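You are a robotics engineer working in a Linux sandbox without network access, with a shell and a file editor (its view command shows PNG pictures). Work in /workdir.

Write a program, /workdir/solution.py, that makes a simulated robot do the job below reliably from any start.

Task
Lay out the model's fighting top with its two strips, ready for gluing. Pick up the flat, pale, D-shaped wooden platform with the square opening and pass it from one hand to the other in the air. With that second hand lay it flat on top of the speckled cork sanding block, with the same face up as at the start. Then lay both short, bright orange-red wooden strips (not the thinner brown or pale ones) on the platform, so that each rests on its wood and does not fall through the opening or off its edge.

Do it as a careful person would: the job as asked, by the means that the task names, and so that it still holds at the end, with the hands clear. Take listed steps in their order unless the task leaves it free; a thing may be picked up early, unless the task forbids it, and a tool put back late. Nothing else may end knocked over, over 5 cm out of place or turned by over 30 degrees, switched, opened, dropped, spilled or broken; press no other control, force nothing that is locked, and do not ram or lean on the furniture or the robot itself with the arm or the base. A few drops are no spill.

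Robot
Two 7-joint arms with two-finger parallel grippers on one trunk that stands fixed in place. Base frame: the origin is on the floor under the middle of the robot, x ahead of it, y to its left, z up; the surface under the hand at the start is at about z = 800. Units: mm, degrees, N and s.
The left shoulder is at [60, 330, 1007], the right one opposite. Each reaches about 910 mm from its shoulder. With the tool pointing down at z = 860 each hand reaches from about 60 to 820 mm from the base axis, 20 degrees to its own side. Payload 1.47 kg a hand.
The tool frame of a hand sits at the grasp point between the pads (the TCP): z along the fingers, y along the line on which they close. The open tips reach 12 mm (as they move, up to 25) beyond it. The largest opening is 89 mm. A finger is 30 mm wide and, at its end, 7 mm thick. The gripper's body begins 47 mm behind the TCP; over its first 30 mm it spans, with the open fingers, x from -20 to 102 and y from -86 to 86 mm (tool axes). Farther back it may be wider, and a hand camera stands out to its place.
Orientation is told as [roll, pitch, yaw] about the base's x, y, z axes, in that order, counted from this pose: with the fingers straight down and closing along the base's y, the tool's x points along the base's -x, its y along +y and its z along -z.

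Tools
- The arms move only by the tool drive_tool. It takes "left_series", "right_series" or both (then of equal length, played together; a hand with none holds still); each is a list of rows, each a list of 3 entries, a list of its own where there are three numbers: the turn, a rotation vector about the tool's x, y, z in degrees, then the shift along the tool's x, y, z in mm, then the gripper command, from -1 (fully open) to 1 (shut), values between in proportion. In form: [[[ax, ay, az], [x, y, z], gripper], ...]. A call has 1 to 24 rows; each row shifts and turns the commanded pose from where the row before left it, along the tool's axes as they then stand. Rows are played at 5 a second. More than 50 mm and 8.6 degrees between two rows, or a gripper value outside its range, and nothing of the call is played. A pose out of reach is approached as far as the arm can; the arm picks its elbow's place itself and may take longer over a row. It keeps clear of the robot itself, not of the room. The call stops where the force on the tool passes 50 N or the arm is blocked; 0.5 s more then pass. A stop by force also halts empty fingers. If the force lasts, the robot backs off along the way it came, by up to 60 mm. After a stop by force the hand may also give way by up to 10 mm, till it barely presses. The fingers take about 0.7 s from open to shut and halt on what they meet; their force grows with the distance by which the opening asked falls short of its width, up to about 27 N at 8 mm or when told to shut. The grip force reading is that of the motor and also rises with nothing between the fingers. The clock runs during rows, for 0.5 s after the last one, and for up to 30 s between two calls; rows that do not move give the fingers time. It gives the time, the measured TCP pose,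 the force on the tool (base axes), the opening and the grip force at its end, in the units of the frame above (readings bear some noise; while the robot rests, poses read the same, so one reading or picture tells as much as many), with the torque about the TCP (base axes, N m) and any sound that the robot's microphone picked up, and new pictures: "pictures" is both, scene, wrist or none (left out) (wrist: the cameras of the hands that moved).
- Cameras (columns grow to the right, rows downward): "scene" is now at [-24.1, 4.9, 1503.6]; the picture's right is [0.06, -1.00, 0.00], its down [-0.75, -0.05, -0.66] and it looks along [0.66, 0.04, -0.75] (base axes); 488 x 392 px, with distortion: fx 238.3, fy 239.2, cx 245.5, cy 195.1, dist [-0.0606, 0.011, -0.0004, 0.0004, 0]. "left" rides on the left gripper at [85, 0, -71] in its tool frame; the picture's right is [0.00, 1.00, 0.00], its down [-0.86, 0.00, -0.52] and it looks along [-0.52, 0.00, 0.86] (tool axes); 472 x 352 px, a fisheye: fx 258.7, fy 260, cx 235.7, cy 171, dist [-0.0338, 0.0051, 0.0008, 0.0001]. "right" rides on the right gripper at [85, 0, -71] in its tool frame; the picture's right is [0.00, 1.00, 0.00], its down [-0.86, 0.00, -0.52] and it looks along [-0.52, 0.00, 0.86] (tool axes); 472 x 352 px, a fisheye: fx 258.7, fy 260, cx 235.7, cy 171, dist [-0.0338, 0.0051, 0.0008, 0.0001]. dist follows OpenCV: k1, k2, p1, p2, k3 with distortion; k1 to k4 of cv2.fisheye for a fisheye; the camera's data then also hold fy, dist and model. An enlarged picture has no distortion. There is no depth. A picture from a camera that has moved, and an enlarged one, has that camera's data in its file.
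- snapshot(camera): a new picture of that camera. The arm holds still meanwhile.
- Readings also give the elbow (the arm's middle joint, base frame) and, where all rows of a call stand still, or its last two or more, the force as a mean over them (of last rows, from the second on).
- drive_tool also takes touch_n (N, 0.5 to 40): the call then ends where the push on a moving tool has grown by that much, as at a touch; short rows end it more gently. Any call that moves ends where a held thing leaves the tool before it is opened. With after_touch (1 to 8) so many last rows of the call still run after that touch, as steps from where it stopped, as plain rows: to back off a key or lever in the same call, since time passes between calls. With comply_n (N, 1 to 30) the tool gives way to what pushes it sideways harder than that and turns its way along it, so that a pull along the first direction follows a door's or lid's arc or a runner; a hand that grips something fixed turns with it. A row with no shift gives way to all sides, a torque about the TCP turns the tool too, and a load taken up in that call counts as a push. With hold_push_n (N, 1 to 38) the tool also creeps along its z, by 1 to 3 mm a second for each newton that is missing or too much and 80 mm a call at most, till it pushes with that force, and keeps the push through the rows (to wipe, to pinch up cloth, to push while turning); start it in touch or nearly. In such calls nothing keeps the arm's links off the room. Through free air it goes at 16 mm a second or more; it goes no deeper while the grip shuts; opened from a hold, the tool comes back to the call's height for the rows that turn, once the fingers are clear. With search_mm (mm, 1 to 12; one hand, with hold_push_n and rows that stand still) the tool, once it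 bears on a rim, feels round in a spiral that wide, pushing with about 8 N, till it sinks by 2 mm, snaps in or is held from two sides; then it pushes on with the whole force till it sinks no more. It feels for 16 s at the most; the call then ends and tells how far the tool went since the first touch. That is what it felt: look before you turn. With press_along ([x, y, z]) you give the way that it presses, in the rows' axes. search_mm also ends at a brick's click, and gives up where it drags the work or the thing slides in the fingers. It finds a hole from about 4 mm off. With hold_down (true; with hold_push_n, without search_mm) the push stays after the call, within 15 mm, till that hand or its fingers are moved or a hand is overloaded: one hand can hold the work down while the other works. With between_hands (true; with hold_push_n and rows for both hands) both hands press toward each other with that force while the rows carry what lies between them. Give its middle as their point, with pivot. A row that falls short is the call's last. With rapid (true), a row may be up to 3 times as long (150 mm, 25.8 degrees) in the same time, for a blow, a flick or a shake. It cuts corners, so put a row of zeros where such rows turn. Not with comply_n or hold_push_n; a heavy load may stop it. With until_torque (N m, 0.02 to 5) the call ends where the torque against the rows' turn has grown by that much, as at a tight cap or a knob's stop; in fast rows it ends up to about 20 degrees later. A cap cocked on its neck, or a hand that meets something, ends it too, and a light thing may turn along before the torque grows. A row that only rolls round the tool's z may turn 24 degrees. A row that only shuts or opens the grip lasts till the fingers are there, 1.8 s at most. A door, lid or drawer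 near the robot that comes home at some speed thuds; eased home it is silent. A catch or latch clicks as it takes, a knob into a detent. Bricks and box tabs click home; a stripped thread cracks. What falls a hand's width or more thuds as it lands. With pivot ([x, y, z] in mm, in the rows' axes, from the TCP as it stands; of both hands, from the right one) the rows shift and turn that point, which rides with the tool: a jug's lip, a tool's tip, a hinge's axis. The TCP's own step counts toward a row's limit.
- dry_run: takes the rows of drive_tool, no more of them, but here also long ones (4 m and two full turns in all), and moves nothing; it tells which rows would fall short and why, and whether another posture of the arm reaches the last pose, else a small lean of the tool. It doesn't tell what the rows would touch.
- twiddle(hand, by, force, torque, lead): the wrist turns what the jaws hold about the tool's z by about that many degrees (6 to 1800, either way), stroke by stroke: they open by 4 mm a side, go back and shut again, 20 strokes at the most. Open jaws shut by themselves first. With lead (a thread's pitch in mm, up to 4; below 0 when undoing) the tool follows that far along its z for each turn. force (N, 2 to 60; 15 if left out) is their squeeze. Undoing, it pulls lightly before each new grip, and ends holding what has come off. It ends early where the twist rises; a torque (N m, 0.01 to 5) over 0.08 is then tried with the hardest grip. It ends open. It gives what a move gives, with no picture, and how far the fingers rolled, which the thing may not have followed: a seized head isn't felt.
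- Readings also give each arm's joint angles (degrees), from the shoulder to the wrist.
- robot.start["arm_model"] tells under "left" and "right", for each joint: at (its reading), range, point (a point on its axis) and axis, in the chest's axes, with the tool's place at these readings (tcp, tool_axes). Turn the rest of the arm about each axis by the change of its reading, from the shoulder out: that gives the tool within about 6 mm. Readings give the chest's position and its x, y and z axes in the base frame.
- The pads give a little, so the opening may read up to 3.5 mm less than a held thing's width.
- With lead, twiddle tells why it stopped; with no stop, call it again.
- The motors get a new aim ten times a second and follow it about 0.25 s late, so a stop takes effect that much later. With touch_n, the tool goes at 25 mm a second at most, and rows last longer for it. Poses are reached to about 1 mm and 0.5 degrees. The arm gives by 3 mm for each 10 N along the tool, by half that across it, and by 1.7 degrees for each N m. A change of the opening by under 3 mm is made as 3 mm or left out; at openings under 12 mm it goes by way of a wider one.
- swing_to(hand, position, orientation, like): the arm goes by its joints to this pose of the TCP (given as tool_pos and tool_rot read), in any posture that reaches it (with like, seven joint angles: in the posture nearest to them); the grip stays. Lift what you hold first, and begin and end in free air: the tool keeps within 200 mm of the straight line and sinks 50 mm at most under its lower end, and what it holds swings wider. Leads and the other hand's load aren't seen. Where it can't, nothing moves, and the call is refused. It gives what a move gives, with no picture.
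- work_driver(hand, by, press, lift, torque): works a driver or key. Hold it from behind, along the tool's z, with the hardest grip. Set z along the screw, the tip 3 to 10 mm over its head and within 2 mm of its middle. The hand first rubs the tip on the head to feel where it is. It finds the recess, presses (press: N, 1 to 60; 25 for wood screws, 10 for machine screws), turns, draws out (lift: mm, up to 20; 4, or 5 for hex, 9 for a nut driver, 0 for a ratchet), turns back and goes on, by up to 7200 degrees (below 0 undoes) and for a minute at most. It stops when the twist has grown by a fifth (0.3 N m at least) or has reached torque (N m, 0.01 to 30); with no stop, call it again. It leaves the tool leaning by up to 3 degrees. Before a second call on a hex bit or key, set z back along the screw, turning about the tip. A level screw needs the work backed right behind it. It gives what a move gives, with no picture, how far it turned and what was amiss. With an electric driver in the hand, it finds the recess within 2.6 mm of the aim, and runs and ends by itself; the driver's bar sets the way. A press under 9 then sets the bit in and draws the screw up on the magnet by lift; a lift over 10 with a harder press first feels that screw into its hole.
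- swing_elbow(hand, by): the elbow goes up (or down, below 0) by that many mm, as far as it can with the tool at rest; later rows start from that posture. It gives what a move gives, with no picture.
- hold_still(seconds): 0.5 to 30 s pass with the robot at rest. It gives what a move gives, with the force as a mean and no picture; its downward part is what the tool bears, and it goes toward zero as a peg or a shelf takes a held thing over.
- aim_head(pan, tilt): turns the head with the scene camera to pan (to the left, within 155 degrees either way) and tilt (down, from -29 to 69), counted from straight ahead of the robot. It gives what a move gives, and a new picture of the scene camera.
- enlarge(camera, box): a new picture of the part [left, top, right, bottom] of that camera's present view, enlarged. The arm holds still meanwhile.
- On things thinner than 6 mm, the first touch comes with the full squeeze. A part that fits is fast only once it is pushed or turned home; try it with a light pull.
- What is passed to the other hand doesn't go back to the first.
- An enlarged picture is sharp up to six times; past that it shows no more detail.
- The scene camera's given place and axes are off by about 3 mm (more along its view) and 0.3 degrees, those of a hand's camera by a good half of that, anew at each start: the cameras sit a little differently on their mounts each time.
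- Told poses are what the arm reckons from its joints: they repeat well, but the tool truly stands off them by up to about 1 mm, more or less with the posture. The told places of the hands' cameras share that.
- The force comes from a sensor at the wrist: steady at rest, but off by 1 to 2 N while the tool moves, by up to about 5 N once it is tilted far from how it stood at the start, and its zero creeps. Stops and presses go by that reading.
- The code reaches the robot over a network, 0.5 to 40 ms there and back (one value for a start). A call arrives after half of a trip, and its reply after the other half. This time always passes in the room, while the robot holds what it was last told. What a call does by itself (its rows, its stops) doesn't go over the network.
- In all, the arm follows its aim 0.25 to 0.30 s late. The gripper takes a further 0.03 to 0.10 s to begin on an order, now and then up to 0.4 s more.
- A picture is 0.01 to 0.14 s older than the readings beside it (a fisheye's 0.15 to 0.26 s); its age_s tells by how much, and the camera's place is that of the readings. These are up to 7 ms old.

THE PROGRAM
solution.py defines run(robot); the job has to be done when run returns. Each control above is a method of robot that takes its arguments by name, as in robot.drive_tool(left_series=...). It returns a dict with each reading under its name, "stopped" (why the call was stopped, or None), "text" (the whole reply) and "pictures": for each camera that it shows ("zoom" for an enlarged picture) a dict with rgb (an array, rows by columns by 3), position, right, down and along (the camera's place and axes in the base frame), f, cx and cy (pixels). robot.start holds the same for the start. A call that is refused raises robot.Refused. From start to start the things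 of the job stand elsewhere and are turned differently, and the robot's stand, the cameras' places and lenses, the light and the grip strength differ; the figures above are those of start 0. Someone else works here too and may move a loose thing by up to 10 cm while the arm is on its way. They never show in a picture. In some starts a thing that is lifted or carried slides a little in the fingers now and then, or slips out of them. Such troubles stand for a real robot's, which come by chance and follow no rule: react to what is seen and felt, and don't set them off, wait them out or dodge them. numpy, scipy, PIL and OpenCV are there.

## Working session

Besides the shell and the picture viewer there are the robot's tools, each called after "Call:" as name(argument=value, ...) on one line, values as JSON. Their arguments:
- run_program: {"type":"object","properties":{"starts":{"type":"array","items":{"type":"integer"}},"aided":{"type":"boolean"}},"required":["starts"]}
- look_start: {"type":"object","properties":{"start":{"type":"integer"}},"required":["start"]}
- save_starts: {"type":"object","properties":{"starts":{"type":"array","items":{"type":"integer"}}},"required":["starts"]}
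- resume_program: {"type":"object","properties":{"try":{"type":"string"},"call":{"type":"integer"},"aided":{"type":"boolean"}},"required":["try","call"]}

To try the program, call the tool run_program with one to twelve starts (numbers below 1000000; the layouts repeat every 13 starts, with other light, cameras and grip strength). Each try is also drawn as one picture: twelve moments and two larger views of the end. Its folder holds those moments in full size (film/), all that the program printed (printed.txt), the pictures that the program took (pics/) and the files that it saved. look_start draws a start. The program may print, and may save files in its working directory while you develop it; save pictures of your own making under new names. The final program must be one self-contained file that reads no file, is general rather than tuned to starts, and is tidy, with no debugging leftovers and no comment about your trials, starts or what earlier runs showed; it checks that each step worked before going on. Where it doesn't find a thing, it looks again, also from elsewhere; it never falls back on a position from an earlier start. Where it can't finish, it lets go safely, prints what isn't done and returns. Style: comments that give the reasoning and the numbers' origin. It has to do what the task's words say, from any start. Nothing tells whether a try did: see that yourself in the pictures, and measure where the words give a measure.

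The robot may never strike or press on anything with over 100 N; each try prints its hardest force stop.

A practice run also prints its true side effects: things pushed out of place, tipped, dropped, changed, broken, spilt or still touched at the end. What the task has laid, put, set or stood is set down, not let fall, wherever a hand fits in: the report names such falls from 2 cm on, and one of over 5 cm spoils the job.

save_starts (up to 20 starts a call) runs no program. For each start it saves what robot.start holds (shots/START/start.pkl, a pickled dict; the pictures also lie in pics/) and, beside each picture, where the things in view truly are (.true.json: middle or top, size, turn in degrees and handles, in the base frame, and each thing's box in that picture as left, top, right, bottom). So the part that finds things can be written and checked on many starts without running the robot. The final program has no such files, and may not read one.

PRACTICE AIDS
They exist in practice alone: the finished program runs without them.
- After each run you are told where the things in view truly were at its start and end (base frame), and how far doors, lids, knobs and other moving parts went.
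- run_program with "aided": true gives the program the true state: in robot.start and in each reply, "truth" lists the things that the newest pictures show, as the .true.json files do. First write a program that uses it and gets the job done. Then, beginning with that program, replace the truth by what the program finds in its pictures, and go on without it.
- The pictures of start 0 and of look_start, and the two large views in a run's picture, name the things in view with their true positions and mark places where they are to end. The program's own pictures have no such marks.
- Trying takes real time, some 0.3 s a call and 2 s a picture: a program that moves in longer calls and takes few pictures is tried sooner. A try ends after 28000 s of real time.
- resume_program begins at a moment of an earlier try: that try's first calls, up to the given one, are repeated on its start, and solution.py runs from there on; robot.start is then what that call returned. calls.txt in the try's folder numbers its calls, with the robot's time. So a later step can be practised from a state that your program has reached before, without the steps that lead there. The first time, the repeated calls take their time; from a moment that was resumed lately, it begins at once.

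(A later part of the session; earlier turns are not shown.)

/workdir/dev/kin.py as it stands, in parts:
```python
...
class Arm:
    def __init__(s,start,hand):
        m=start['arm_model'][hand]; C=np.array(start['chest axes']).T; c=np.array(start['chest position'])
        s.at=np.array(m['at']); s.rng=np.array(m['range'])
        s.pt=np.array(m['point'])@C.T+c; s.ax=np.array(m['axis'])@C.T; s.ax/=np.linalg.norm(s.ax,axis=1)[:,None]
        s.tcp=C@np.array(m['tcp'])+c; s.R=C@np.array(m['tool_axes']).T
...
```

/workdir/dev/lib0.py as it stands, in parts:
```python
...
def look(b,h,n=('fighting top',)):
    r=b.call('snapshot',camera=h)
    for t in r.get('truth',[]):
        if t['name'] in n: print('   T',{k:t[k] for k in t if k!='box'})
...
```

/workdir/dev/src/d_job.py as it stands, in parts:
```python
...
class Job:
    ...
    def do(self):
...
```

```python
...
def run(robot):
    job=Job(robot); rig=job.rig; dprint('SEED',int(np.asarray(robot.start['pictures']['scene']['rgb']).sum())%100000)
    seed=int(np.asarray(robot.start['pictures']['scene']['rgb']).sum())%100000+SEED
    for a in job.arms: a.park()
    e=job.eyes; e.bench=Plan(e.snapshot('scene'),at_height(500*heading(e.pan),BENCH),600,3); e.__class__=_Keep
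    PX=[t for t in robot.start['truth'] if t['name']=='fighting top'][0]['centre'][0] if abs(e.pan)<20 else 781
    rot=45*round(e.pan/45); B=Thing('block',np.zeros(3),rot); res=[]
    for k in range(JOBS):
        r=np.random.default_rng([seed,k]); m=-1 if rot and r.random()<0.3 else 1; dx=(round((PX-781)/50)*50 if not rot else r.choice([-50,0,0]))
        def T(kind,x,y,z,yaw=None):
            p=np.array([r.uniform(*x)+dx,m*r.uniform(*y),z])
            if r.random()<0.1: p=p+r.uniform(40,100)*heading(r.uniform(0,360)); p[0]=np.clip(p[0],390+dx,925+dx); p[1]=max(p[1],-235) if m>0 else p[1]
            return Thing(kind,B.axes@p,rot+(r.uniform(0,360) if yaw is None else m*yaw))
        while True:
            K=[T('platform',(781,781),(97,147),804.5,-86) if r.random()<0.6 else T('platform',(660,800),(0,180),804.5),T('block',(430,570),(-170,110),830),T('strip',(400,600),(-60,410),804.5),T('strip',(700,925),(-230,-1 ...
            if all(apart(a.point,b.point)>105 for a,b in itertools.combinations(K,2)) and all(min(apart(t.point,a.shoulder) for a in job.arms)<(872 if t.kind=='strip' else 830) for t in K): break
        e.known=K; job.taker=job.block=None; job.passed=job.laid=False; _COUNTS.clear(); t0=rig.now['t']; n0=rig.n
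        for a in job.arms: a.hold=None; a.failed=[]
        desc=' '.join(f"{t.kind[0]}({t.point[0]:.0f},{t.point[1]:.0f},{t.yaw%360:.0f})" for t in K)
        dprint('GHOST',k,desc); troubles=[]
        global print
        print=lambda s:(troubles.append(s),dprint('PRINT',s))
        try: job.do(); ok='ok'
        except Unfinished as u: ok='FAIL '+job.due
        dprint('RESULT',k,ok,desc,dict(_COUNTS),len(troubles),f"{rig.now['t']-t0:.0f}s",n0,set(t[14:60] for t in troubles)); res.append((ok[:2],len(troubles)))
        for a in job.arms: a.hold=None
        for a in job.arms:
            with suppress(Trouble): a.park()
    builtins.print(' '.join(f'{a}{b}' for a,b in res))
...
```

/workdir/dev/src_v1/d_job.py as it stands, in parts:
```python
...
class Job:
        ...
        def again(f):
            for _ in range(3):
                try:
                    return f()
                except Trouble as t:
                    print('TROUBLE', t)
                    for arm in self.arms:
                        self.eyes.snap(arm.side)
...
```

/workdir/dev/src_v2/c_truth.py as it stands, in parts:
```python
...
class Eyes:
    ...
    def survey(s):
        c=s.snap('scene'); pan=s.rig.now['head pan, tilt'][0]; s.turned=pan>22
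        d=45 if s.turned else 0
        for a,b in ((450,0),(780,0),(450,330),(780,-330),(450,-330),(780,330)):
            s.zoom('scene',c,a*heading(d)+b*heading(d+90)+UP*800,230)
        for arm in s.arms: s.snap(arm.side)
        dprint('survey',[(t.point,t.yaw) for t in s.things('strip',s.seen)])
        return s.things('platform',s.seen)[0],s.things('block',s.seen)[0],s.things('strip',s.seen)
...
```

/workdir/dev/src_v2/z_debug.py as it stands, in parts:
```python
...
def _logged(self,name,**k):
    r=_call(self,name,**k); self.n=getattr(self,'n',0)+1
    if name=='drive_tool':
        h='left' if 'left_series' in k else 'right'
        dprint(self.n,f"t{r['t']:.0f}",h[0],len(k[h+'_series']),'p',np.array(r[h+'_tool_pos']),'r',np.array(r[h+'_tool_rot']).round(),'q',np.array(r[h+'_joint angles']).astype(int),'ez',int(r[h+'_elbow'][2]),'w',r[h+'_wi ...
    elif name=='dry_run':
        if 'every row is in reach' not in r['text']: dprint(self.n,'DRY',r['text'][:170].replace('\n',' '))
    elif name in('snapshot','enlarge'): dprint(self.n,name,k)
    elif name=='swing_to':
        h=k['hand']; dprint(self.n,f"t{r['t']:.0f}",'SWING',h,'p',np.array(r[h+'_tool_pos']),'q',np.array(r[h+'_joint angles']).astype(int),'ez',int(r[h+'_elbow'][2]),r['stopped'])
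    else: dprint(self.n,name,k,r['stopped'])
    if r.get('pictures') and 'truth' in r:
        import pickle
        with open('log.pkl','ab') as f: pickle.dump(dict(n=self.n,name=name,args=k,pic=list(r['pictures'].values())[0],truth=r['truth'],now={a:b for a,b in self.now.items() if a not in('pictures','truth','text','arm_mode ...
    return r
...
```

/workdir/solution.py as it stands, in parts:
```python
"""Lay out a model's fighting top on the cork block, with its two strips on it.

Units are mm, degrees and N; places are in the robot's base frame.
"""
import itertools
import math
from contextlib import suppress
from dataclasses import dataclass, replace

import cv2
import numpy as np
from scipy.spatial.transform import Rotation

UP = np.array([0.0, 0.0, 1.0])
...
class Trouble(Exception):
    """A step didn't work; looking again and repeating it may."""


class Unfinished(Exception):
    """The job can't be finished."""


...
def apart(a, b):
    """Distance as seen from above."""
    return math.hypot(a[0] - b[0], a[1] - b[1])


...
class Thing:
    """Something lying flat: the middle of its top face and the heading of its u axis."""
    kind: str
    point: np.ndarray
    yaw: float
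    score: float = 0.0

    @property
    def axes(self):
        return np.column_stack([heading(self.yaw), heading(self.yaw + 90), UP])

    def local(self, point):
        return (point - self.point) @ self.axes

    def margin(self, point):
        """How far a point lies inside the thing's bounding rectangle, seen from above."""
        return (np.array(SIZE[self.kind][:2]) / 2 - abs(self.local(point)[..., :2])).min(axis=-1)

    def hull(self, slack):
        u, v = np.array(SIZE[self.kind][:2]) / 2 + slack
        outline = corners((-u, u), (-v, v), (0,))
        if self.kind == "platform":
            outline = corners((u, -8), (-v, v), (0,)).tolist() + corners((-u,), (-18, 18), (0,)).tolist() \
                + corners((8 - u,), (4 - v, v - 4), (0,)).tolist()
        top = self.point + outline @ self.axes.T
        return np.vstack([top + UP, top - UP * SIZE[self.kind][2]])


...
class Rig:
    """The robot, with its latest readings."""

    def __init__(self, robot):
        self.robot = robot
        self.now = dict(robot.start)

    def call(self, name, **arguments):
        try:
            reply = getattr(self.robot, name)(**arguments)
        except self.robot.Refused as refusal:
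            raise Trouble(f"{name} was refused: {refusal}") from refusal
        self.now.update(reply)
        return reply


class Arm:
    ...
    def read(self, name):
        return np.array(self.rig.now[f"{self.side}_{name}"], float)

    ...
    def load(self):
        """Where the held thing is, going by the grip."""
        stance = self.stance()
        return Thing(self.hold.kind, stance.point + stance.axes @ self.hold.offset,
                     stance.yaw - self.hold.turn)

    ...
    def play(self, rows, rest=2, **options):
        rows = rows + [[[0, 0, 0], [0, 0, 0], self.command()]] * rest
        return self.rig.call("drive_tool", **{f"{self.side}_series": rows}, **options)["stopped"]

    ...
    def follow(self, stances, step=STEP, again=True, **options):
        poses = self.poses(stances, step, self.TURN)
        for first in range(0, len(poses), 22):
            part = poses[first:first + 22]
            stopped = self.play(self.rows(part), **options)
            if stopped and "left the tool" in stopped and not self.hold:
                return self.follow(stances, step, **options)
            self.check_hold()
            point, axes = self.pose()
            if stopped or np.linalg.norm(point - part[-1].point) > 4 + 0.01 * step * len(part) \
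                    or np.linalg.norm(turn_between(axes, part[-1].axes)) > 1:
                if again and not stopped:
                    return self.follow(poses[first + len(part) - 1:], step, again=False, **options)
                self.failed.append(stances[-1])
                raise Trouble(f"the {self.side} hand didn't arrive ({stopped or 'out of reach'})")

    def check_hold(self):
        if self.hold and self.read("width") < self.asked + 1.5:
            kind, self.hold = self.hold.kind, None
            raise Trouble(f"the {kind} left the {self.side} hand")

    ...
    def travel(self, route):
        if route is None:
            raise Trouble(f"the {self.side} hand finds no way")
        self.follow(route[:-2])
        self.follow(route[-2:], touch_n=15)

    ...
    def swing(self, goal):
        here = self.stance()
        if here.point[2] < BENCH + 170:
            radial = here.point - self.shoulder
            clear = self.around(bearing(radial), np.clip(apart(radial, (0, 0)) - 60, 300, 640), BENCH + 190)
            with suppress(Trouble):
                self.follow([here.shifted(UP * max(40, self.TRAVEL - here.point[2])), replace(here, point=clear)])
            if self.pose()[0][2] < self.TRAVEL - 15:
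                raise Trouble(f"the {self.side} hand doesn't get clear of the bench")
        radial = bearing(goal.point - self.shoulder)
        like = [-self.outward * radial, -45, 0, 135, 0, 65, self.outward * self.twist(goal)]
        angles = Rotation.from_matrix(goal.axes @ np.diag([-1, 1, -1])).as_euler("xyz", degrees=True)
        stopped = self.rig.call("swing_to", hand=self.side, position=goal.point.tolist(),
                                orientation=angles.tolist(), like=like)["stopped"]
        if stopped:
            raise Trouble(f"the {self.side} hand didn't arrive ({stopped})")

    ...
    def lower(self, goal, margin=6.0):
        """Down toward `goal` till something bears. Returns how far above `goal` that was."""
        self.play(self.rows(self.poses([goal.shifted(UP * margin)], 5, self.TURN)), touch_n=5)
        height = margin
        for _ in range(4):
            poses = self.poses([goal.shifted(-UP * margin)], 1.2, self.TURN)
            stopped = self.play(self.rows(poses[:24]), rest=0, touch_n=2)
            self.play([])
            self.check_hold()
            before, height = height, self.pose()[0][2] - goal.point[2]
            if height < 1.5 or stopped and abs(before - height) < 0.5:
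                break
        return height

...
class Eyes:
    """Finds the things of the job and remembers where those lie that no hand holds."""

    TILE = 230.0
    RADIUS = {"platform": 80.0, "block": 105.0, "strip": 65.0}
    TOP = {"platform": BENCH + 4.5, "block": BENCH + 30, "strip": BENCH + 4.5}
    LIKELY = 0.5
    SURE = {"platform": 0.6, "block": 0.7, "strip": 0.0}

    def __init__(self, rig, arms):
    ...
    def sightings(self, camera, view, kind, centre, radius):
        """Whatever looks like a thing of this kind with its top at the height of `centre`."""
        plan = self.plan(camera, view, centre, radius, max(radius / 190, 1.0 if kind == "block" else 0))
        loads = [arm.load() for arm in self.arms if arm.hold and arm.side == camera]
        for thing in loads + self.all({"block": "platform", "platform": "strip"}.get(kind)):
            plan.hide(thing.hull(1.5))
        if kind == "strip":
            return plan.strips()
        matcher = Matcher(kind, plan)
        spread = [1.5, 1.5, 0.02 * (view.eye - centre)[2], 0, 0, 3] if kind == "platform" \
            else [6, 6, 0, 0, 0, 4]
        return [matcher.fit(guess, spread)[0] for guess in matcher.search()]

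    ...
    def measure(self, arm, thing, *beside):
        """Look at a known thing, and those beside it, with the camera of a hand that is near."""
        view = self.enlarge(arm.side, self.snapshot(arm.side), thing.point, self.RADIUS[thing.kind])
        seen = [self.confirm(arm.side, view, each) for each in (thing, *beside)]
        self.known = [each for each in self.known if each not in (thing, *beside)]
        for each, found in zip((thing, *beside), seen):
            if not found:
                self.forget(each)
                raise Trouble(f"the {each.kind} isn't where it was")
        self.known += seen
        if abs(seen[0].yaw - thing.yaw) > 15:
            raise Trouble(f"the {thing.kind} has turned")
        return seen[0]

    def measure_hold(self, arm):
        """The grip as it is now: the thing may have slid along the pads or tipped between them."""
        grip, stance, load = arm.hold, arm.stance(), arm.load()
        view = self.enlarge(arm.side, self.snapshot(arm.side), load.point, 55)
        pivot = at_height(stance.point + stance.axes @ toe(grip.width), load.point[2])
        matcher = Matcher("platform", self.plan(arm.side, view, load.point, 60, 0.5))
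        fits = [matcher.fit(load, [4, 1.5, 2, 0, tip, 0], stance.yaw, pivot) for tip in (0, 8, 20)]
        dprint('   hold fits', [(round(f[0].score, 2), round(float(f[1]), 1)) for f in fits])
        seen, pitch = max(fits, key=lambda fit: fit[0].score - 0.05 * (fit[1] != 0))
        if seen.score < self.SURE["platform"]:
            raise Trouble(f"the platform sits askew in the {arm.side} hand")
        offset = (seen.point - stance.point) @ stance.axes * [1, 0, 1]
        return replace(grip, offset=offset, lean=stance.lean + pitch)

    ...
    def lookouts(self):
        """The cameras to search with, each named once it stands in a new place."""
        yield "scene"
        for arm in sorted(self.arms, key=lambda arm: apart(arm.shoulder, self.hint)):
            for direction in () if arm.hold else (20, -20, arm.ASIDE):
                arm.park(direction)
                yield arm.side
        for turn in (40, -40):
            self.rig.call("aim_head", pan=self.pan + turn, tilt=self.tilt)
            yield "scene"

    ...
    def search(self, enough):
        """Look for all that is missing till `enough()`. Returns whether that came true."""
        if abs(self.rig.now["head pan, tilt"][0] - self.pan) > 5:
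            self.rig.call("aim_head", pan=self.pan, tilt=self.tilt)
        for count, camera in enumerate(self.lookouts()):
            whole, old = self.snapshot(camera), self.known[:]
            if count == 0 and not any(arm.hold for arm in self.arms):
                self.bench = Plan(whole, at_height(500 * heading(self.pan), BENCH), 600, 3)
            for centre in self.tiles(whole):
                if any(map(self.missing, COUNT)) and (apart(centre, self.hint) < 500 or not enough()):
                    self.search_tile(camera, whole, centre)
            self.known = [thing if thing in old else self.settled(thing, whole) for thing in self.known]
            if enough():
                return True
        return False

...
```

View /tmp/o.png

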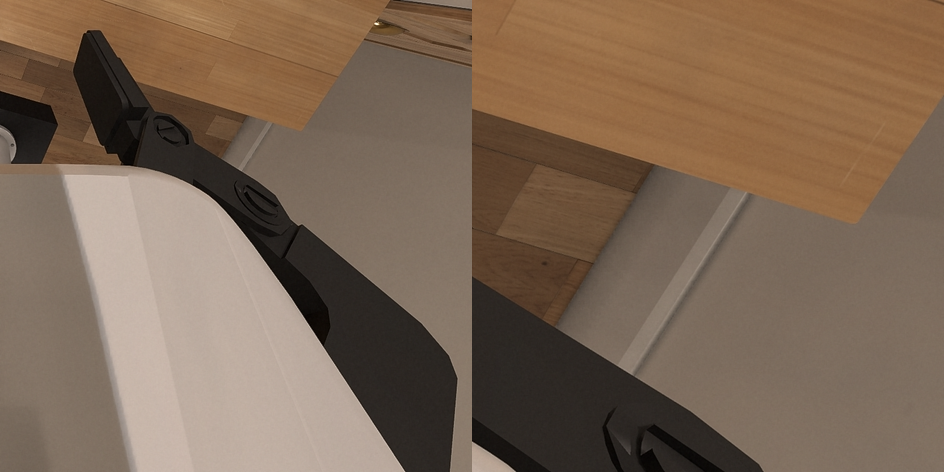

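```bash
cd /workdir; cp -r dev/src dev/src_v3
cat > dev/src/a_base.py <<'E'
"""Lay out a model's fighting top on the cork block, with its two strips on it.

The head finds the platform, the block and the strips. A hand's camera measures each again
right before it is touched, since the head is less exact and someone may have moved it.
One hand takes the platform by its side edges, leaning far over so that one end stays free;
the other hand takes that end in the air and lays the platform on the block. The strips go
on the two solid bands beside the opening. Heights are always felt, as the parts are no
thicker than the cameras' error. After every step the program works out anew what is due,
so a thing that was moved or lost is sought and fetched again.

Units are mm, degrees and N, in the robot's base frame. The robot's figures come from its
data sheet and arm model; those of the things are measured on them or in their pictures.
"""
import itertools
import math
from contextlib import suppress
from dataclasses import dataclass, replace

import cv2
import numpy as np
from scipy.spatial.transform import Rotation

UP = np.array([0.0, 0.0, 1.0])
BENCH = 800.0  # Data sheet. The cutting mat on it is 3 mm higher.
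WIDE_OPEN = 89.0  # Data sheet.
THIN = 3.0  # Thickness of the strips, and of the platform at its rim.

# Measured sizes along a thing's own axes u, v and up. The platform's u runs from its round
# front to its straight back.
SIZE = {"platform": (56.6, 73.7, THIN), "block": (110.0, 62.0, 30.0), "strip": (54.0, 5.0, THIN)}
COUNT = {"platform": 1, "block": 1, "strip": 2}
PERIOD = {"platform": 360, "block": 180, "strip": 180}  # The turn after which it looks the same.


class Trouble(Exception):
    """A step didn't work; looking again and repeating it may."""


class Unfinished(Exception):
    """The job can't be finished."""


# ---------------------------------------------------------------------------- geometry

def sin(degrees):
    return math.sin(math.radians(degrees))


def cos(degrees):
    return math.cos(math.radians(degrees))


def wrap(degrees, period=360.0):
    return (degrees + period / 2) % period - period / 2


def heading(degrees):
    return np.array([cos(degrees), sin(degrees), 0.0])


def bearing(vector):
    return math.degrees(math.atan2(vector[1], vector[0]))


def apart(a, b):
    """Distance as seen from above."""
    return math.hypot(a[0] - b[0], a[1] - b[1])


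def at_height(point, z):
    return np.array([point[0], point[1], z])


def turn_between(axes, other):
    """The rotation vector, in `axes`, that turns them into `other`."""
    return Rotation.from_matrix(axes.T @ other).as_rotvec(degrees=True)


def corners(xs, ys, zs):
    return np.array(list(itertools.product(xs, ys, zs)), float)


@dataclass(frozen=True, eq=False)
class Thing:
    """Something lying flat: the middle of its top face and the heading of its u axis."""
    kind: str
    point: np.ndarray
    yaw: float
    score: float = 0.0  # How well a picture matched it, up to 1.

    @property
    def axes(self):
        return np.column_stack([heading(self.yaw), heading(self.yaw + 90), UP])

    def local(self, point):
        return (point - self.point) @ self.axes

    def margin(self, point):
        """How far a point lies inside the thing's bounding rectangle, seen from above."""
        return (np.array(SIZE[self.kind][:2]) / 2 - abs(self.local(point)[..., :2])).min(axis=-1)

    def hull(self, slack):
        """Corner points that enclose the thing."""
        u, v = np.array(SIZE[self.kind][:2]) / 2 + slack
        outline = corners((-u, u), (-v, v), (0,))
        if self.kind == "platform":  # Its round front, as three facets a side.
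            outline = np.vstack([corners((u, -8), (-v, v), (0,)), corners((8 - u,), (4 - v, v - 4), (0,)),
                                 corners((-u,), (-18, 18), (0,))])
        top = self.point + outline @ self.axes.T
        return np.vstack([top + UP, top - UP * SIZE[self.kind][2]])


@dataclass(frozen=True, eq=False)
class Stance:
    """A tool pose whose fingers close level. They lean by `lean` from straight down toward
    the heading `yaw`, with the hand's camera on the upper side. A loaded hand keeps its
    lean, so what it holds stays flat and the same face up."""
    point: np.ndarray
    yaw: float
    lean: float

    @property
    def axes(self):
        x = cos(self.lean) * heading(self.yaw) + sin(self.lean) * UP
        z = sin(self.lean) * heading(self.yaw) - cos(self.lean) * UP
        return np.column_stack([x, np.cross(z, x), z])

    def shifted(self, shift):
        return replace(self, point=self.point + shift)

    def behind(self, by):
        return self.shifted(-by * self.axes[:, 2])


def toe(opening):
    """The lowest corner of the leaning, 30 mm wide fingers, in tool axes. They swing on
    links: an arc of 55 mm gives the data sheet's tips, 12 mm beyond the TCP when open and
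    25 mm at the most."""
    return np.array([-15.0, 0.0, math.sqrt(55 ** 2 - (opening / 2 - 9) ** 2) - 29.7])
E
cat > dev/src/b_arm.py <<'E'


# ---------------------------------------------------------------------------- moving

class Rig:
    """The robot, with its latest readings."""

    def __init__(self, robot):
        self.robot = robot
        self.now = dict(robot.start)

    def call(self, name, **arguments):
        try:
            reply = getattr(self.robot, name)(**arguments)
        except self.robot.Refused as refusal:
            raise Trouble(f"{name} was refused: {refusal}") from refusal
        self.now.update(reply)
        return reply


class Arm:
    """One arm: where it can go, how it gets there and what it holds."""

    TRAVEL = BENCH + 95  # Keeps the fingertips some 30 mm over the block and what lies on it.
    STEP, TURN = 42.0, 7.5  # A row may have 50 mm and 8.6 degrees.
    ASIDE = 70.0  # Parked this far round, an arm is out of the head's view and the other's way.

    def __init__(self, rig, side):
        self.rig, self.side = rig, side
        self.outward = 1 if side == "left" else -1
        self.shoulder = np.array(rig.now["chest position"]) + [60, 330 * self.outward, 0]  # Data sheet.
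        self.facing = rig.now["head pan, tilt"][0]  # The head starts out looking at the work.
        self.asked = WIDE_OPEN  # The opening that the fingers are told.
        self.hold = None  # The Grip on what it holds.
        self.failed = []  # Stances that didn't work out.

    def read(self, name):
        return np.array(self.rig.now[f"{self.side}_{name}"], float)

    def pose(self):
        turned = Rotation.from_euler("xyz", self.read("tool_rot"), degrees=True)
        return self.read("tool_pos"), turned.as_matrix() @ np.diag([-1.0, 1.0, -1.0])

    def stance(self):
        """The present pose. Its yaw is counted from the line out of the shoulder, so that
        turning from one yaw to another never winds the wrist through its stop."""
        point, axes = self.pose()
        radial = bearing(point - self.shoulder)
        yaw = radial + wrap(bearing(axes[:, 1]) + 90 - radial)
        return Stance(point, yaw, math.degrees(math.atan2(axes[2, 0], -axes[2, 2])))

    def load(self):
        """Where the held thing is, going by the grip."""
        stance = self.stance()
        return Thing(self.hold.kind, stance.point + stance.axes @ self.hold.offset,
                     stance.yaw - self.hold.turn)

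    def parts(self):
        """Corner points of what hides things from the hand's own camera: the data sheet's
        fingers and body with a few mm to spare, and the knuckles as that camera shows them."""
        (point, axes), opening = self.pose(), float(self.read("width"))
        pad = corners((-17, 17), (-1, 11), (-70, 2))
        knuckle = np.vstack([corners((-10, 10), (0, 16), (-36,)), corners((-10, 10), (0, 32), (-62,))])
        fingers = [(part + [0, opening / 2, toe(opening)[2]]) * [1, side, 1]
                   for part in (pad, knuckle) for side in (1, -1)]
        return [point + part @ axes.T for part in fingers + [corners((-20, 40), (-86, 86), (-47,))]]

    def twist(self, stance):
        """How far the hand is turned from pointing straight away from its shoulder."""
        return wrap(stance.yaw - bearing(stance.point - self.shoulder))

    def stretch(self, stance):
        """From shoulder to wrist. In the arm model the wrist lies 247 mm behind the TCP and
        76 mm off its axis, on whichever side the last joint turns it."""
        x, y, z = stance.axes.T @ (self.shoulder - stance.point)
        return math.hypot(math.hypot(x, y) - 76, z + 247)

    def strain(self, stance):
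        """A cost for ranking stances: under 1 is easy, about 5 is near a joint's limit.
        Upper arm and forearm measure 649 mm together; beyond 560 the elbow is within 60
        degrees of straight, under 235 within 40 of folded. Stances like one that has failed
        count as near a limit too, so that a repeat goes another way."""
        stretch = self.stretch(stance)
        if stretch > 644:
            return math.inf
        doubt = sum(4 + 4 * (abs(stance.lean - old.lean) < 5) for old in self.failed
                    if apart(stance.point, old.point) < 70 and abs(wrap(stance.yaw - old.yaw)) < 20)
        return ((max(0, stretch - 560) / 40) ** 2 + (max(0, 235 - stretch) / 40) ** 2
                + (max(0, abs(self.twist(stance)) - 60) / 30) ** 2 + stretch / 1000 + doubt)

    def around(self, direction, radius, z):
        return at_height(self.shoulder + radius * heading(direction), z)

    def within(self, stance, least, most):
        """The stance, moved toward or away from the shoulder to lie between two radii."""
        radius = np.clip(apart(stance.point, self.shoulder), least, most)
        point = self.around(bearing(stance.point - self.shoulder), radius, stance.point[2])
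        return replace(stance, point=point)

    def poses(self, stances, step, turn):
        """Straight lines from here through the stances, cut into steps."""
        here, poses = self.stance(), []
        for there in stances:
            yaw = bearing(there.point - self.shoulder) + self.twist(there)
            count = math.ceil(max(np.linalg.norm(there.point - here.point) / step,
                                  math.hypot(yaw - here.yaw, there.lean - here.lean) / turn, 1))
            for part in np.arange(1, count + 1) / count:
                poses.append(Stance(here.point + part * (there.point - here.point),
                                    here.yaw + part * (yaw - here.yaw),
                                    here.lean + part * (there.lean - here.lean)))
            here = poses[-1]
        return poses

    def rows(self, poses):
        (point, axes), rows = self.pose(), []
        for pose in poses:
            rows.append([turn_between(axes, pose.axes).tolist(),
                         (axes.T @ (pose.point - point)).tolist(), self.command()])
            point, axes = pose.point, pose.axes
        return rows

    def command(self):
        return 1 - 2 * self.asked / WIDE_OPEN

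    def play(self, rows, rest=2, **options):
        """Returns why the rows were stopped, if they were. Two rows of rest outlast the
        arm's lag of 0.3 s and the age of a hand's picture."""
        rows = rows + [[[0, 0, 0], [0, 0, 0], self.command()]] * rest
        return self.rig.call("drive_tool", **{f"{self.side}_series": rows}, **options)["stopped"]

    def can(self, stances):
        """Whether the arm can go through the stances from where it is."""
        # With the wrist closer than 200 mm to the shoulder, the elbow would whip round.
        closest = min(map(self.stretch, self.poses(stances, self.STEP, self.TURN)))
        if closest < min(200, *map(self.stretch, (self.stance(), *stances))) - 10:
            return False
        for coarser in (1, 1.5, 2, 3, 4, 6):  # A dry run takes only 24 rows, but long ones.
            poses = self.poses(stances, self.STEP * coarser, self.TURN * coarser)
            if len(poses) <= 24:
                reply = self.rig.call("dry_run", **{f"{self.side}_series": self.rows(poses)})
                return "every row is in reach" in reply["text"]
        return False

    def follow(self, stances, step=STEP, again=True, **options):
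        """Drive through the stances, and check that the hand arrives and keeps its load."""
        poses = self.poses(stances, step, self.TURN)
        for first in range(0, len(poses), 22):  # 24 rows a call, with those of rest.
            part = poses[first:first + 22]
            stopped = self.play(self.rows(part), **options)
            if stopped and "left the tool" in stopped and not self.hold:
                return self.follow(stances, step, **options)  # That was let go on purpose.
            self.check_hold()
            # Rows are relative, so the half degree by which a pose is missed adds 1 % of the way.
            point, axes = self.pose()
            arrived = (np.linalg.norm(point - part[-1].point) < 4 + 0.01 * step * len(part)
                       and np.linalg.norm(turn_between(axes, part[-1].axes)) < 1)
            if not (arrived or stopped) and again:  # A fast joint may just be lagging.
                return self.follow(poses[first + len(part) - 1:], step, again=False, **options)
            if stopped or not arrived:
                self.failed.append(stances[-1])
                raise Trouble(f"the {self.side} hand didn't arrive ({stopped or 'out of reach'})")

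    def check_hold(self):
        """Grips ask for about 5 mm less than the thing's width; only empty fingers get there."""
        if self.hold and self.read("width") < self.asked + 1.5:
            kind, self.hold = self.hold.kind, None
            raise Trouble(f"the {kind} left the {self.side} hand")

    def routes(self, goal):
        """Ways to the goal at travel height, the most direct first."""
        here = self.stance()
        if apart(here.point, goal.point) < 20 and abs(wrap(goal.yaw - here.yaw)) < 15:
            yield [goal]
        start, end = (replace(s, point=at_height(s.point, max(s.point[2], self.TRAVEL)))
                      for s in (here, goal))
        # Tall machines stand behind the work, so the outer third of the reach is entered
        # only straight from the shoulder, with all turning done.
        tail = [self.within(end, 0, 650), end, goal]
        yield [start, *tail]
        # The wrist turns most freely at half the arm's reach, and leaning puts it further back.
        middle = (start.point + end.point) / 2
        radius = np.clip(apart(middle, self.shoulder), 380, 460) + 150 * sin(goal.lean)
        easy = self.around(bearing(middle - self.shoulder), radius, middle[2])
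        yield [start, replace(start, point=easy), replace(end, point=easy), *tail]
        # Round the shoulder instead of under it.
        wide = [self.within(s, 330 + 100 * sin(s.lean), 650) for s in (start, end)]
        yaw = bearing(easy - self.shoulder) + (self.twist(start) + self.twist(end)) / 2
        yield [start, wide[0], Stance(easy, yaw, (start.lean + end.lean) / 2), wide[1], *tail]
        if not self.hold:  # Upright and higher up, the last joint alone does the turning.
            easy = at_height(easy, max(easy[2], BENCH + 200))
            yield [start, Stance(easy, start.yaw, 0), Stance(easy, end.yaw, 0), *tail]

    def route(self, goal, *then):
        """A way to the goal from which the arm can go on through `then`, or None."""
        for route in self.routes(goal):
            if self.can(route + list(then)):
                return route
        self.failed.append(goal)
        return None

    def travel(self, route):
        """The route's last stretch goes slowly and ends at a touch. 15 N is three times the
        worst error of the force reading."""
        if route is None:
            raise Trouble(f"the {self.side} hand finds no way")
        self.follow(route[:-2])
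        self.follow(route[-2:], touch_n=15)

    def set_jaws(self, opening):
        if opening != self.asked:
            self.asked = opening
            self.play([], rest=1)  # Such a row lasts till the fingers are there.

    def swing(self, goal):
        """Go by the joints, which also undoes an awkward posture."""
        here = self.stance()
        if here.point[2] < BENCH + 170:  # A swing may sink by 50 mm and stray: first up and back.
            radius = np.clip(apart(here.point, self.shoulder) - 60, 300, 640)
            clear = self.around(bearing(here.point - self.shoulder), radius, BENCH + 190)
            with suppress(Trouble):
                self.follow([here.shifted(UP * max(40, self.TRAVEL - here.point[2])),
                             replace(here, point=clear)])
            if self.pose()[0][2] < self.TRAVEL - 15:
                raise Trouble(f"the {self.side} hand doesn't get clear of the bench")
        # The elbow up, the arm in one upright plane and the wrist in the middle of its range.
        radial = bearing(goal.point - self.shoulder)
        like = [-self.outward * radial, -45, 0, 135, 0, 65, self.outward * self.twist(goal)]
        angles = Rotation.from_matrix(goal.axes @ np.diag([-1, 1, -1])).as_euler("xyz", degrees=True)
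        stopped = self.rig.call("swing_to", hand=self.side, position=goal.point.tolist(),
                                orientation=angles.tolist(), like=like)["stopped"]
        if stopped:
            raise Trouble(f"the {self.side} hand didn't arrive ({stopped})")

    def park(self, direction=ASIDE):
        """To an easy posture at about the height where the hands start, which is free air."""
        direction = self.facing + self.outward * direction
        goal = Stance(self.around(direction, 400, BENCH + 290), direction, 20)
        if np.linalg.norm(self.pose()[0] - goal.point) > 10:
            try:
                self.swing(goal)
            except Trouble:
                self.travel(self.route(goal))

    def lower(self, goal, margin=6.0):
        """Down toward `goal` till something bears. Returns how far above `goal` that was.
        `margin` covers the mat's 3 mm and the errors of camera and arm. Within it the hand
        creeps at 6 mm/s, so the 0.25 s that a stop takes cost 1.5 mm, or 5 N."""
        self.play(self.rows(self.poses([goal.shifted(UP * margin)], 5, self.TURN)), touch_n=5)
        height = margin
        for _ in range(4):
            poses = self.poses([goal.shifted(-UP * margin)], 1.2, self.TURN)
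            stopped = self.play(self.rows(poses[:24]), rest=0, touch_n=2)
            self.play([])
            self.check_hold()
            before, height = height, self.pose()[0][2] - goal.point[2]
            # The force reading is off by up to 2 N in motion: an early touch has to repeat.
            if height < 1.5 or (stopped and abs(before - height) < 0.5):
                break
        return height

    def rise(self, by):
        self.follow([self.stance().shifted(UP * by)], step=20)
E
cat > dev/src/c_vision.py <<'E'


# ---------------------------------------------------------------------------- seeing

def trace(half, spacing):
    """Points round an outline that is symmetric about its u axis, given as its half with
    v >= 0, anticlockwise. Rows of u, v and the outward normal."""
    outline = np.array(half + [(u, -v) for u, v in reversed(half) if v], float)
    rows = []
    for a, b in zip(outline, np.roll(outline, -1, axis=0)):
        length = np.linalg.norm(b - a)
        normal = np.array([b[1] - a[1], a[0] - b[0]]) / length
        for along in np.arange(spacing / 2, length, spacing):
            rows.append([*(a + (b - a) * along / length), *normal])
    return np.array(rows)


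def pattern(edges, inside=()):
    """What a thing should look like: rows of u, v, three weights for the Matcher's three
    layers, and how much lower an edge shows where it faces the camera. A full match is 1."""
    count = sum(len(points) for points, _ in edges)
    share = 0.5 if inside else 1.0
    rows = [[u, v, share * nu / count, share * nv / count, 0, wall]
            for points, wall in edges for u, v, nu, nv in points]
    return np.array(rows + [[u, v, 0, 0, share / len(inside), 0] for u, v in inside])


# The platform's pale deck inside its darker rim, and its square opening with the notch, as
# measured in enlarged pictures. The rim stands 1 mm above the deck. The block's wall has the
# tint of its top, so its near edge shows at its foot.
DECK = [(25.9, 34.4), (-6, 34.4), (-13, 33.1), (-17.3, 31), (-19.7, 28.4), (-22.8, 24),
        (-24.8, 13.7), (-25.9, 0)]
OPENING = [(14.1, 15.6), (-14.3, 15.6), (-14.3, 3.75), (-18.3, 3.75)]
PATTERN = {
    "platform": pattern([(trace(DECK, 1.5), -1), (trace(OPENING, 1.5) * [1, 1, -1, -1], 0)]),
    "block": pattern([(trace([(55, 31), (-55, 31)], 2), SIZE["block"][2])],
                     [(u, v) for u in range(-48, 49, 6) for v in range(-24, 25, 6)]),
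}


def blur(image, sigma):
    return cv2.GaussianBlur(image, (0, 0), sigma)


def shrink(mask, cells):
    return cv2.erode(mask, np.ones((2 * round(cells) + 1,) * 2))


def lookup(image, pixels):
    """Interpolated values at an array (rows by columns by 2) of pixel places; 0 outside."""
    return cv2.remap(image, pixels.astype(np.float32), None, cv2.INTER_LINEAR)


def best_fit(score, spread):
    """The parameters near zero that maximise `score`, by a cross-entropy search: matches of
    edges are too bumpy for a gradient. Each round about halves the spread."""
    dice = np.random.default_rng(0)
    best, spread = np.zeros(len(spread)), np.array(spread, float)
    for _ in range(20):
        samples = best + spread * dice.standard_normal((300, len(best)))
        elite = samples[np.argsort(-score(samples))[:24]]
        best, spread = elite.mean(axis=0), 0.4 * spread + 0.7 * elite.std(axis=0)
    return best


class View:
    """A picture with its camera's place and lens."""

    def __init__(self, picture):
        self.lens = picture
        self.rgb = np.asarray(picture["rgb"], np.float32)
        self.eye = np.array(picture["position"], float)
        self.axes = np.column_stack([picture[name] for name in ("right", "down", "along")])
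        self.size = np.array(self.rgb.shape[1::-1])

    def project(self, points):
        """OpenCV's lens models, without the tangential terms, which are under a pixel."""
        x, y, z = np.moveaxis((points - self.eye) @ self.axes, -1, 0)
        lens, radius = self.lens, np.hypot(x, y) + 1e-9
        slope = radius / np.maximum(z, 1e-3)
        if lens.get("model") == "fisheye":
            slope = np.arctan2(radius, z)
            slope = slope * np.polyval([*lens["dist"][::-1], 1], slope ** 2)
        elif "dist" in lens:
            k1, k2, _, _, k3 = lens["dist"]
            slope = slope * np.polyval([k3, k2, k1, 1], np.minimum(slope, 2) ** 2)
        return np.stack([lens["cx"] + lens["f"] * slope * x / radius,
                         lens["cy"] + lens.get("fy", lens["f"]) * slope * y / radius], axis=-1)

    def along_ray(self, points, z):
        """Where the lines of sight through these points reach the height z."""
        return self.eye + (points - self.eye) * (z - self.eye[2]) / (points[..., 2:] - self.eye[2])

    def shows(self, points):
        pixels = self.project(points)
        return ((pixels > 2) & (pixels < self.size - 3)).all(axis=-1)


class Plan:
    """A view redrawn as a map of the level plane through `centre`, at `mm` per cell, where
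    flat things have their true shape and size. Colours are kept as the logarithms of red
    and blue over green, which shadows and the lamp's brightness leave alone."""

    def __init__(self, view, centre, radius, mm):
        self.view, self.centre, self.mm = view, centre, mm
        self.middle = round(radius / mm)
        steps = np.arange(-self.middle, self.middle + 1) * mm
        x, y = np.meshgrid(steps, steps)
        points = centre + np.stack([x, y, 0 * x], axis=-1)
        self.shown = view.shows(points).astype(np.float32)
        colours = blur(lookup(view.rgb, view.project(points)), 0.8)
        red, green, blue = np.moveaxis(np.log(colours + 4), -1, 0)  # 4 drowns the grain of black.
        self.red, self.blue, self.light = red - green, blue - green, green

    def place(self, column, row):
        return self.centre + (np.array([column, row, self.middle]) - self.middle) * self.mm

    def cells(self, points):
        flat = self.view.along_ray(points, self.centre[2]) - self.centre
        return flat[..., :2] / self.mm + self.middle

    def hide(self, points):
        """Mark what lies behind a solid with these corners as not shown."""
        cv2.fillConvexPoly(self.shown, cv2.convexHull(self.cells(points).round().astype(np.int32)), 0)

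    def speckle(self):
        """From 0 to 1, how much each cell looks like cork. Wood grain and edges vary in one
        direction only, by under 0.6 % a mm in the other; cork varies by three times that in
        all. The mat's grid does too, but it is green."""
        dy, dx = np.gradient(blur(self.light, 0.5 / self.mm), self.mm)
        xx, yy, xy = (blur(product, 2 / self.mm) for product in (dx * dx, dy * dy, dx * dy))
        least = np.sqrt(np.maximum((xx + yy) / 2 - np.hypot((xx - yy) / 2, xy), 0))
        return np.clip((least - 0.006) / 0.012, 0, 1) * (blur(self.red, 2 / self.mm) > 0.12)

    def strips(self):
        """Bright orange-red patches of a strip's size. Strips measure 0.67 to 0.83 in red and
        under -0.3 in blue; brown and pale wood is less red, and red paint is over 1."""
        lit = (self.red + self.light > math.log(45)) & (self.shown > 0)  # Darker, tints are noise.
        count, labels, stats, _ = cv2.connectedComponentsWithStats(np.uint8((self.red > 0.52) & lit))
        strips = []
        for label in range(1, count):
            if stats[label, cv2.CC_STAT_AREA] * self.mm ** 2 < 100:  # A strip's top has 270 mm2.
                continue
            rows, columns = np.nonzero(labels == label)
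            spreads, axes = np.linalg.eigh(np.cov(columns, rows))
            width, length = np.sqrt(12 * np.maximum(spreads, 0)) * self.mm  # As for a rectangle.
            orange = (0.58 < np.percentile(self.red[rows, columns], 70) < 1
                      and np.median(self.blue[rows, columns]) < -0.2)
            # 54 by 5 mm, give or take the blur and the side wall that may show.
            if orange and 46 < length < 62 and 2.5 < width < 10:
                strips.append(Thing("strip", self.place(columns.mean(), rows.mean()),
                                    bearing(axes[:, 1]), 1.0))
        return strips

    def bare_bench(self):
        """Cells of plain bench: reddish, with no edge stronger than its grain, and nearly as
        bright as the brightest such wood, which the floor beneath it is not."""
        tints = np.dstack([self.red, self.blue, 0.35 * self.light])
        contrast = cv2.morphologyEx(tints, cv2.MORPH_GRADIENT, np.ones((5, 5))).max(axis=2)
        wood = (self.red > 0.1) & (contrast < 0.15) & (self.shown > 0)
        return wood & (self.light > np.percentile(self.light * wood, 95) - 0.5)


class Matcher:
    """Matches the pattern of the platform or the block against three layers of a plan: the
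    way in which a tint falls off, along x and along y, and the cork's speckle."""

    def __init__(self, kind, plan, least_shown):
        self.kind, self.plan, self.pattern = kind, plan, PATTERN[kind]
        self.least_shown = least_shown  # With less of the pattern in view, the score sinks.
        # `step` is the change of tint at a faint edge. Stronger ones count little more, so
        # that shape decides and not contrast.
        if kind == "platform":  # The deck is less yellow than any wood round it, and not green.
            tint, sigma, step = plan.blue + np.minimum(plan.red, 0), max(1.0, 0.4 / plan.mm), 0.04
            fill = 0 * tint
        else:  # Cork is yellower than the bench, once its speckles are blurred away.
            tint, sigma, step = -plan.blue, 1.5 / plan.mm, 0.05
            fill = 2 * plan.speckle() - 1
        slope = -np.dstack(np.gradient(blur(tint, sigma))[::-1]) * math.sqrt(2 * math.pi) * sigma / step
        slope /= np.sqrt(1 + (slope ** 2).sum(axis=2, keepdims=True))
        slope *= (cv2.dilate(plan.red, np.ones((5, 5))) > 0)[..., None]  # Not the mat's own lines.
        self.shown = shrink(plan.shown, 1.5 * sigma + 1)
        self.layers = (np.dstack([slope, fill]) * self.shown[..., None]).astype(np.float32)

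    def search(self, count=2):
        """The best rough matches in the whole plan. Steps of 5 degrees miss no edge by more
        than 3 mm."""
        half = math.ceil(np.hypot(*self.pattern[:, :2].T).max() / self.plan.mm) + 1
        layers = cv2.copyMakeBorder(self.layers, half, half, half, half, cv2.BORDER_CONSTANT)
        best = np.full(self.shown.shape, -1, np.float32)
        yaws = np.zeros_like(best)
        for yaw in range(0, PERIOD[self.kind], 5):
            turn = np.array([[cos(yaw), sin(yaw)], [-sin(yaw), cos(yaw)]])
            columns, rows = np.round(self.pattern[:, :2] @ turn / self.plan.mm + half).astype(int).T
            stencil = np.zeros((2 * half + 1, 2 * half + 1, 3), np.float32)
            np.add.at(stencil, (rows, columns),
                      np.column_stack([self.pattern[:, 2:4] @ turn, self.pattern[:, 4]]))
            score = cv2.matchTemplate(layers, stencil, cv2.TM_CCORR)
            yaws[score > best] = yaw
            best = np.maximum(best, score)
        things = []
        for _ in range(count):
            column, row = cv2.minMaxLoc(best)[3]
            things.append(Thing(self.kind, self.plan.place(column, row), float(yaws[row, column])))
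            cv2.circle(best, (column, row), half // 2, -1, -1)
        return things

    def support(self, points, axes):
        """For poses (n by 3, n by 3 by 3): how well they fit, and the share that is in view."""
        flat = axes[:, :, :2].transpose(0, 2, 1)
        places = points[:, None] + self.pattern[:, :2] @ flat
        weights = self.pattern[:, 2:4] @ flat
        facing = ((self.plan.view.eye - places) * weights).sum(axis=2) > 0
        cells = self.plan.cells(places - (facing * self.pattern[:, 5])[..., None] * axes[:, None, :, 2])
        weights[..., 2] = self.pattern[:, 4]
        return ((lookup(self.layers, cells) * weights).sum(axis=(1, 2)),
                lookup(self.shown, cells) @ np.linalg.norm(self.pattern[:, 2:5], axis=1))

    def fit(self, thing, spread, yaw=0.0, pivot=None):
        """The thing at its best fit, and its pitch there. `spread` tells how far to seek along
        and about axes that head toward `yaw` and pass through `pivot`."""
        frame = Thing(self.kind, thing.point if pivot is None else pivot, yaw)

        def poses(changes):
            turns = Rotation.from_rotvec(changes[:, 3:] @ frame.axes.T, degrees=True).as_matrix()
            pivots = frame.point + changes[:, :3] @ frame.axes.T
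            return pivots + turns @ (thing.point - frame.point), turns @ thing.axes

        change = best_fit(lambda changes: self.support(*poses(changes))[0], spread)
        points, axes = poses(change[None])
        (hits,), (shown,) = self.support(points, axes)
        # One picture tells the height poorly: keep the known one, along the line of sight.
        pivot = frame.point + frame.axes @ change[:3]
        point = points[0] - pivot + self.plan.view.along_ray(pivot, frame.point[2])
        score = float(hits / max(shown, self.least_shown))
        return Thing(self.kind, point, thing.yaw + change[5], score), change[4]
E
cat > dev/src/c_eyes.py <<'E'


class Eyes:
    """Finds the things of the job and remembers where those lie that no hand holds."""

    # Half the side of a patch that is searched in one enlarged picture, and the patches'
    # spacing. They overlap by more than the block's diagonal.
    TILE, SPACING = 230.0, 320.0
    ASTRAY = 35.0  # Half as much again as the head's worst error; further off, a thing was moved.
    RADIUS = {"platform": 80.0, "block": 105.0, "strip": 65.0}  # Half a diagonal and ASTRAY.
    # Tops' heights: the thin things may lie on the bench or on the mat, so take the mean.
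    TOP = {"platform": BENCH + 4.5, "block": BENCH + 30, "strip": BENCH + 4.5}
    # The platform scores 0.65 to 0.9 and the block 0.7 to 0.9; tools and sawdust stay under
    # 0.6. Where a thing is expected, less will do.
    LIKELY = 0.5
    SURE = {"platform": 0.6, "block": 0.7, "strip": 0.0}

    def __init__(self, rig, arms):
        self.rig, self.arms = rig, arms
        self.pan, self.tilt = rig.now["head pan, tilt"]
        self.known = []
        # Where a search begins: at first in the middle of the head's view.
        self.hint = at_height(650 * heading(self.pan), BENCH)
        self.bench = None  # A Plan of the whole bench, with no arm in the way.

    def all(self, kind):
        return [thing for thing in self.known if thing.kind == kind]

    def missing(self, kind):
        held = sum(arm.hold is not None and arm.hold.kind == kind for arm in self.arms)
        return len(self.all(kind)) + held < COUNT[kind]

    def forget(self, thing):
        """A thing has moved; whatever lay on or under it, within half the block's length,
        may have moved too."""
        self.known = [other for other in self.known if apart(other.point, thing.point) > 60]
        self.hint = at_height(thing.point, BENCH)

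    def snapshot(self, camera):
        return View(self.rig.call("snapshot", camera=camera)["pictures"][camera])

    def enlarge(self, camera, whole, point, radius):
        """The part of the view round a point; no less than a twelfth of it, as that is
        already twice the enlargement which shows more."""
        ring = whole.project(point + radius * np.array([heading(a) for a in range(0, 360, 30)]))
        low = np.clip(np.minimum(ring.min(axis=0), ring.mean(axis=0) - whole.size / 24), 0, whole.size)
        high = np.clip(np.maximum(ring.max(axis=0), ring.mean(axis=0) + whole.size / 24), 0, whole.size)
        if (high - low).min() < 20 or (high - low > 0.8 * whole.size).any():
            return whole  # The point is barely in view, or there is nothing to gain.
        box = [int(edge) for edge in (*low, *high)]
        return View(self.rig.call("enlarge", camera=camera, box=box)["pictures"]["zoom"])

    def plan(self, camera, view, centre, radius, mm):
        plan = Plan(view, centre, radius, mm)
        for arm in self.arms:
            if arm.side == camera:
                for part in arm.parts():
                    plan.hide(part)
        return plan

    def sightings(self, camera, view, kind, centre, radius, least_shown=0.33):
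        """Whatever looks like a thing of this kind with its top at the height of `centre`.
        Fingers and their load may hide two thirds of it."""
        # About one cell for each pixel of an enlarged picture; cork needs no finer than 1 mm.
        plan = self.plan(camera, view, centre, radius, max(radius / 190, 1.0 if kind == "block" else 0))
        loads = [arm.load() for arm in self.arms if arm.hold and arm.side == camera]
        for thing in loads + self.all({"block": "platform", "platform": "strip"}.get(kind)):
            plan.hide(thing.hull(1.5))
        if kind == "strip":
            return plan.strips()
        # The fit takes up the rough match's steps; for the platform also 2 % in scale, from
        # the camera's place, and for the block the wall that the rough match leaves out.
        height = view.eye[2] - centre[2]
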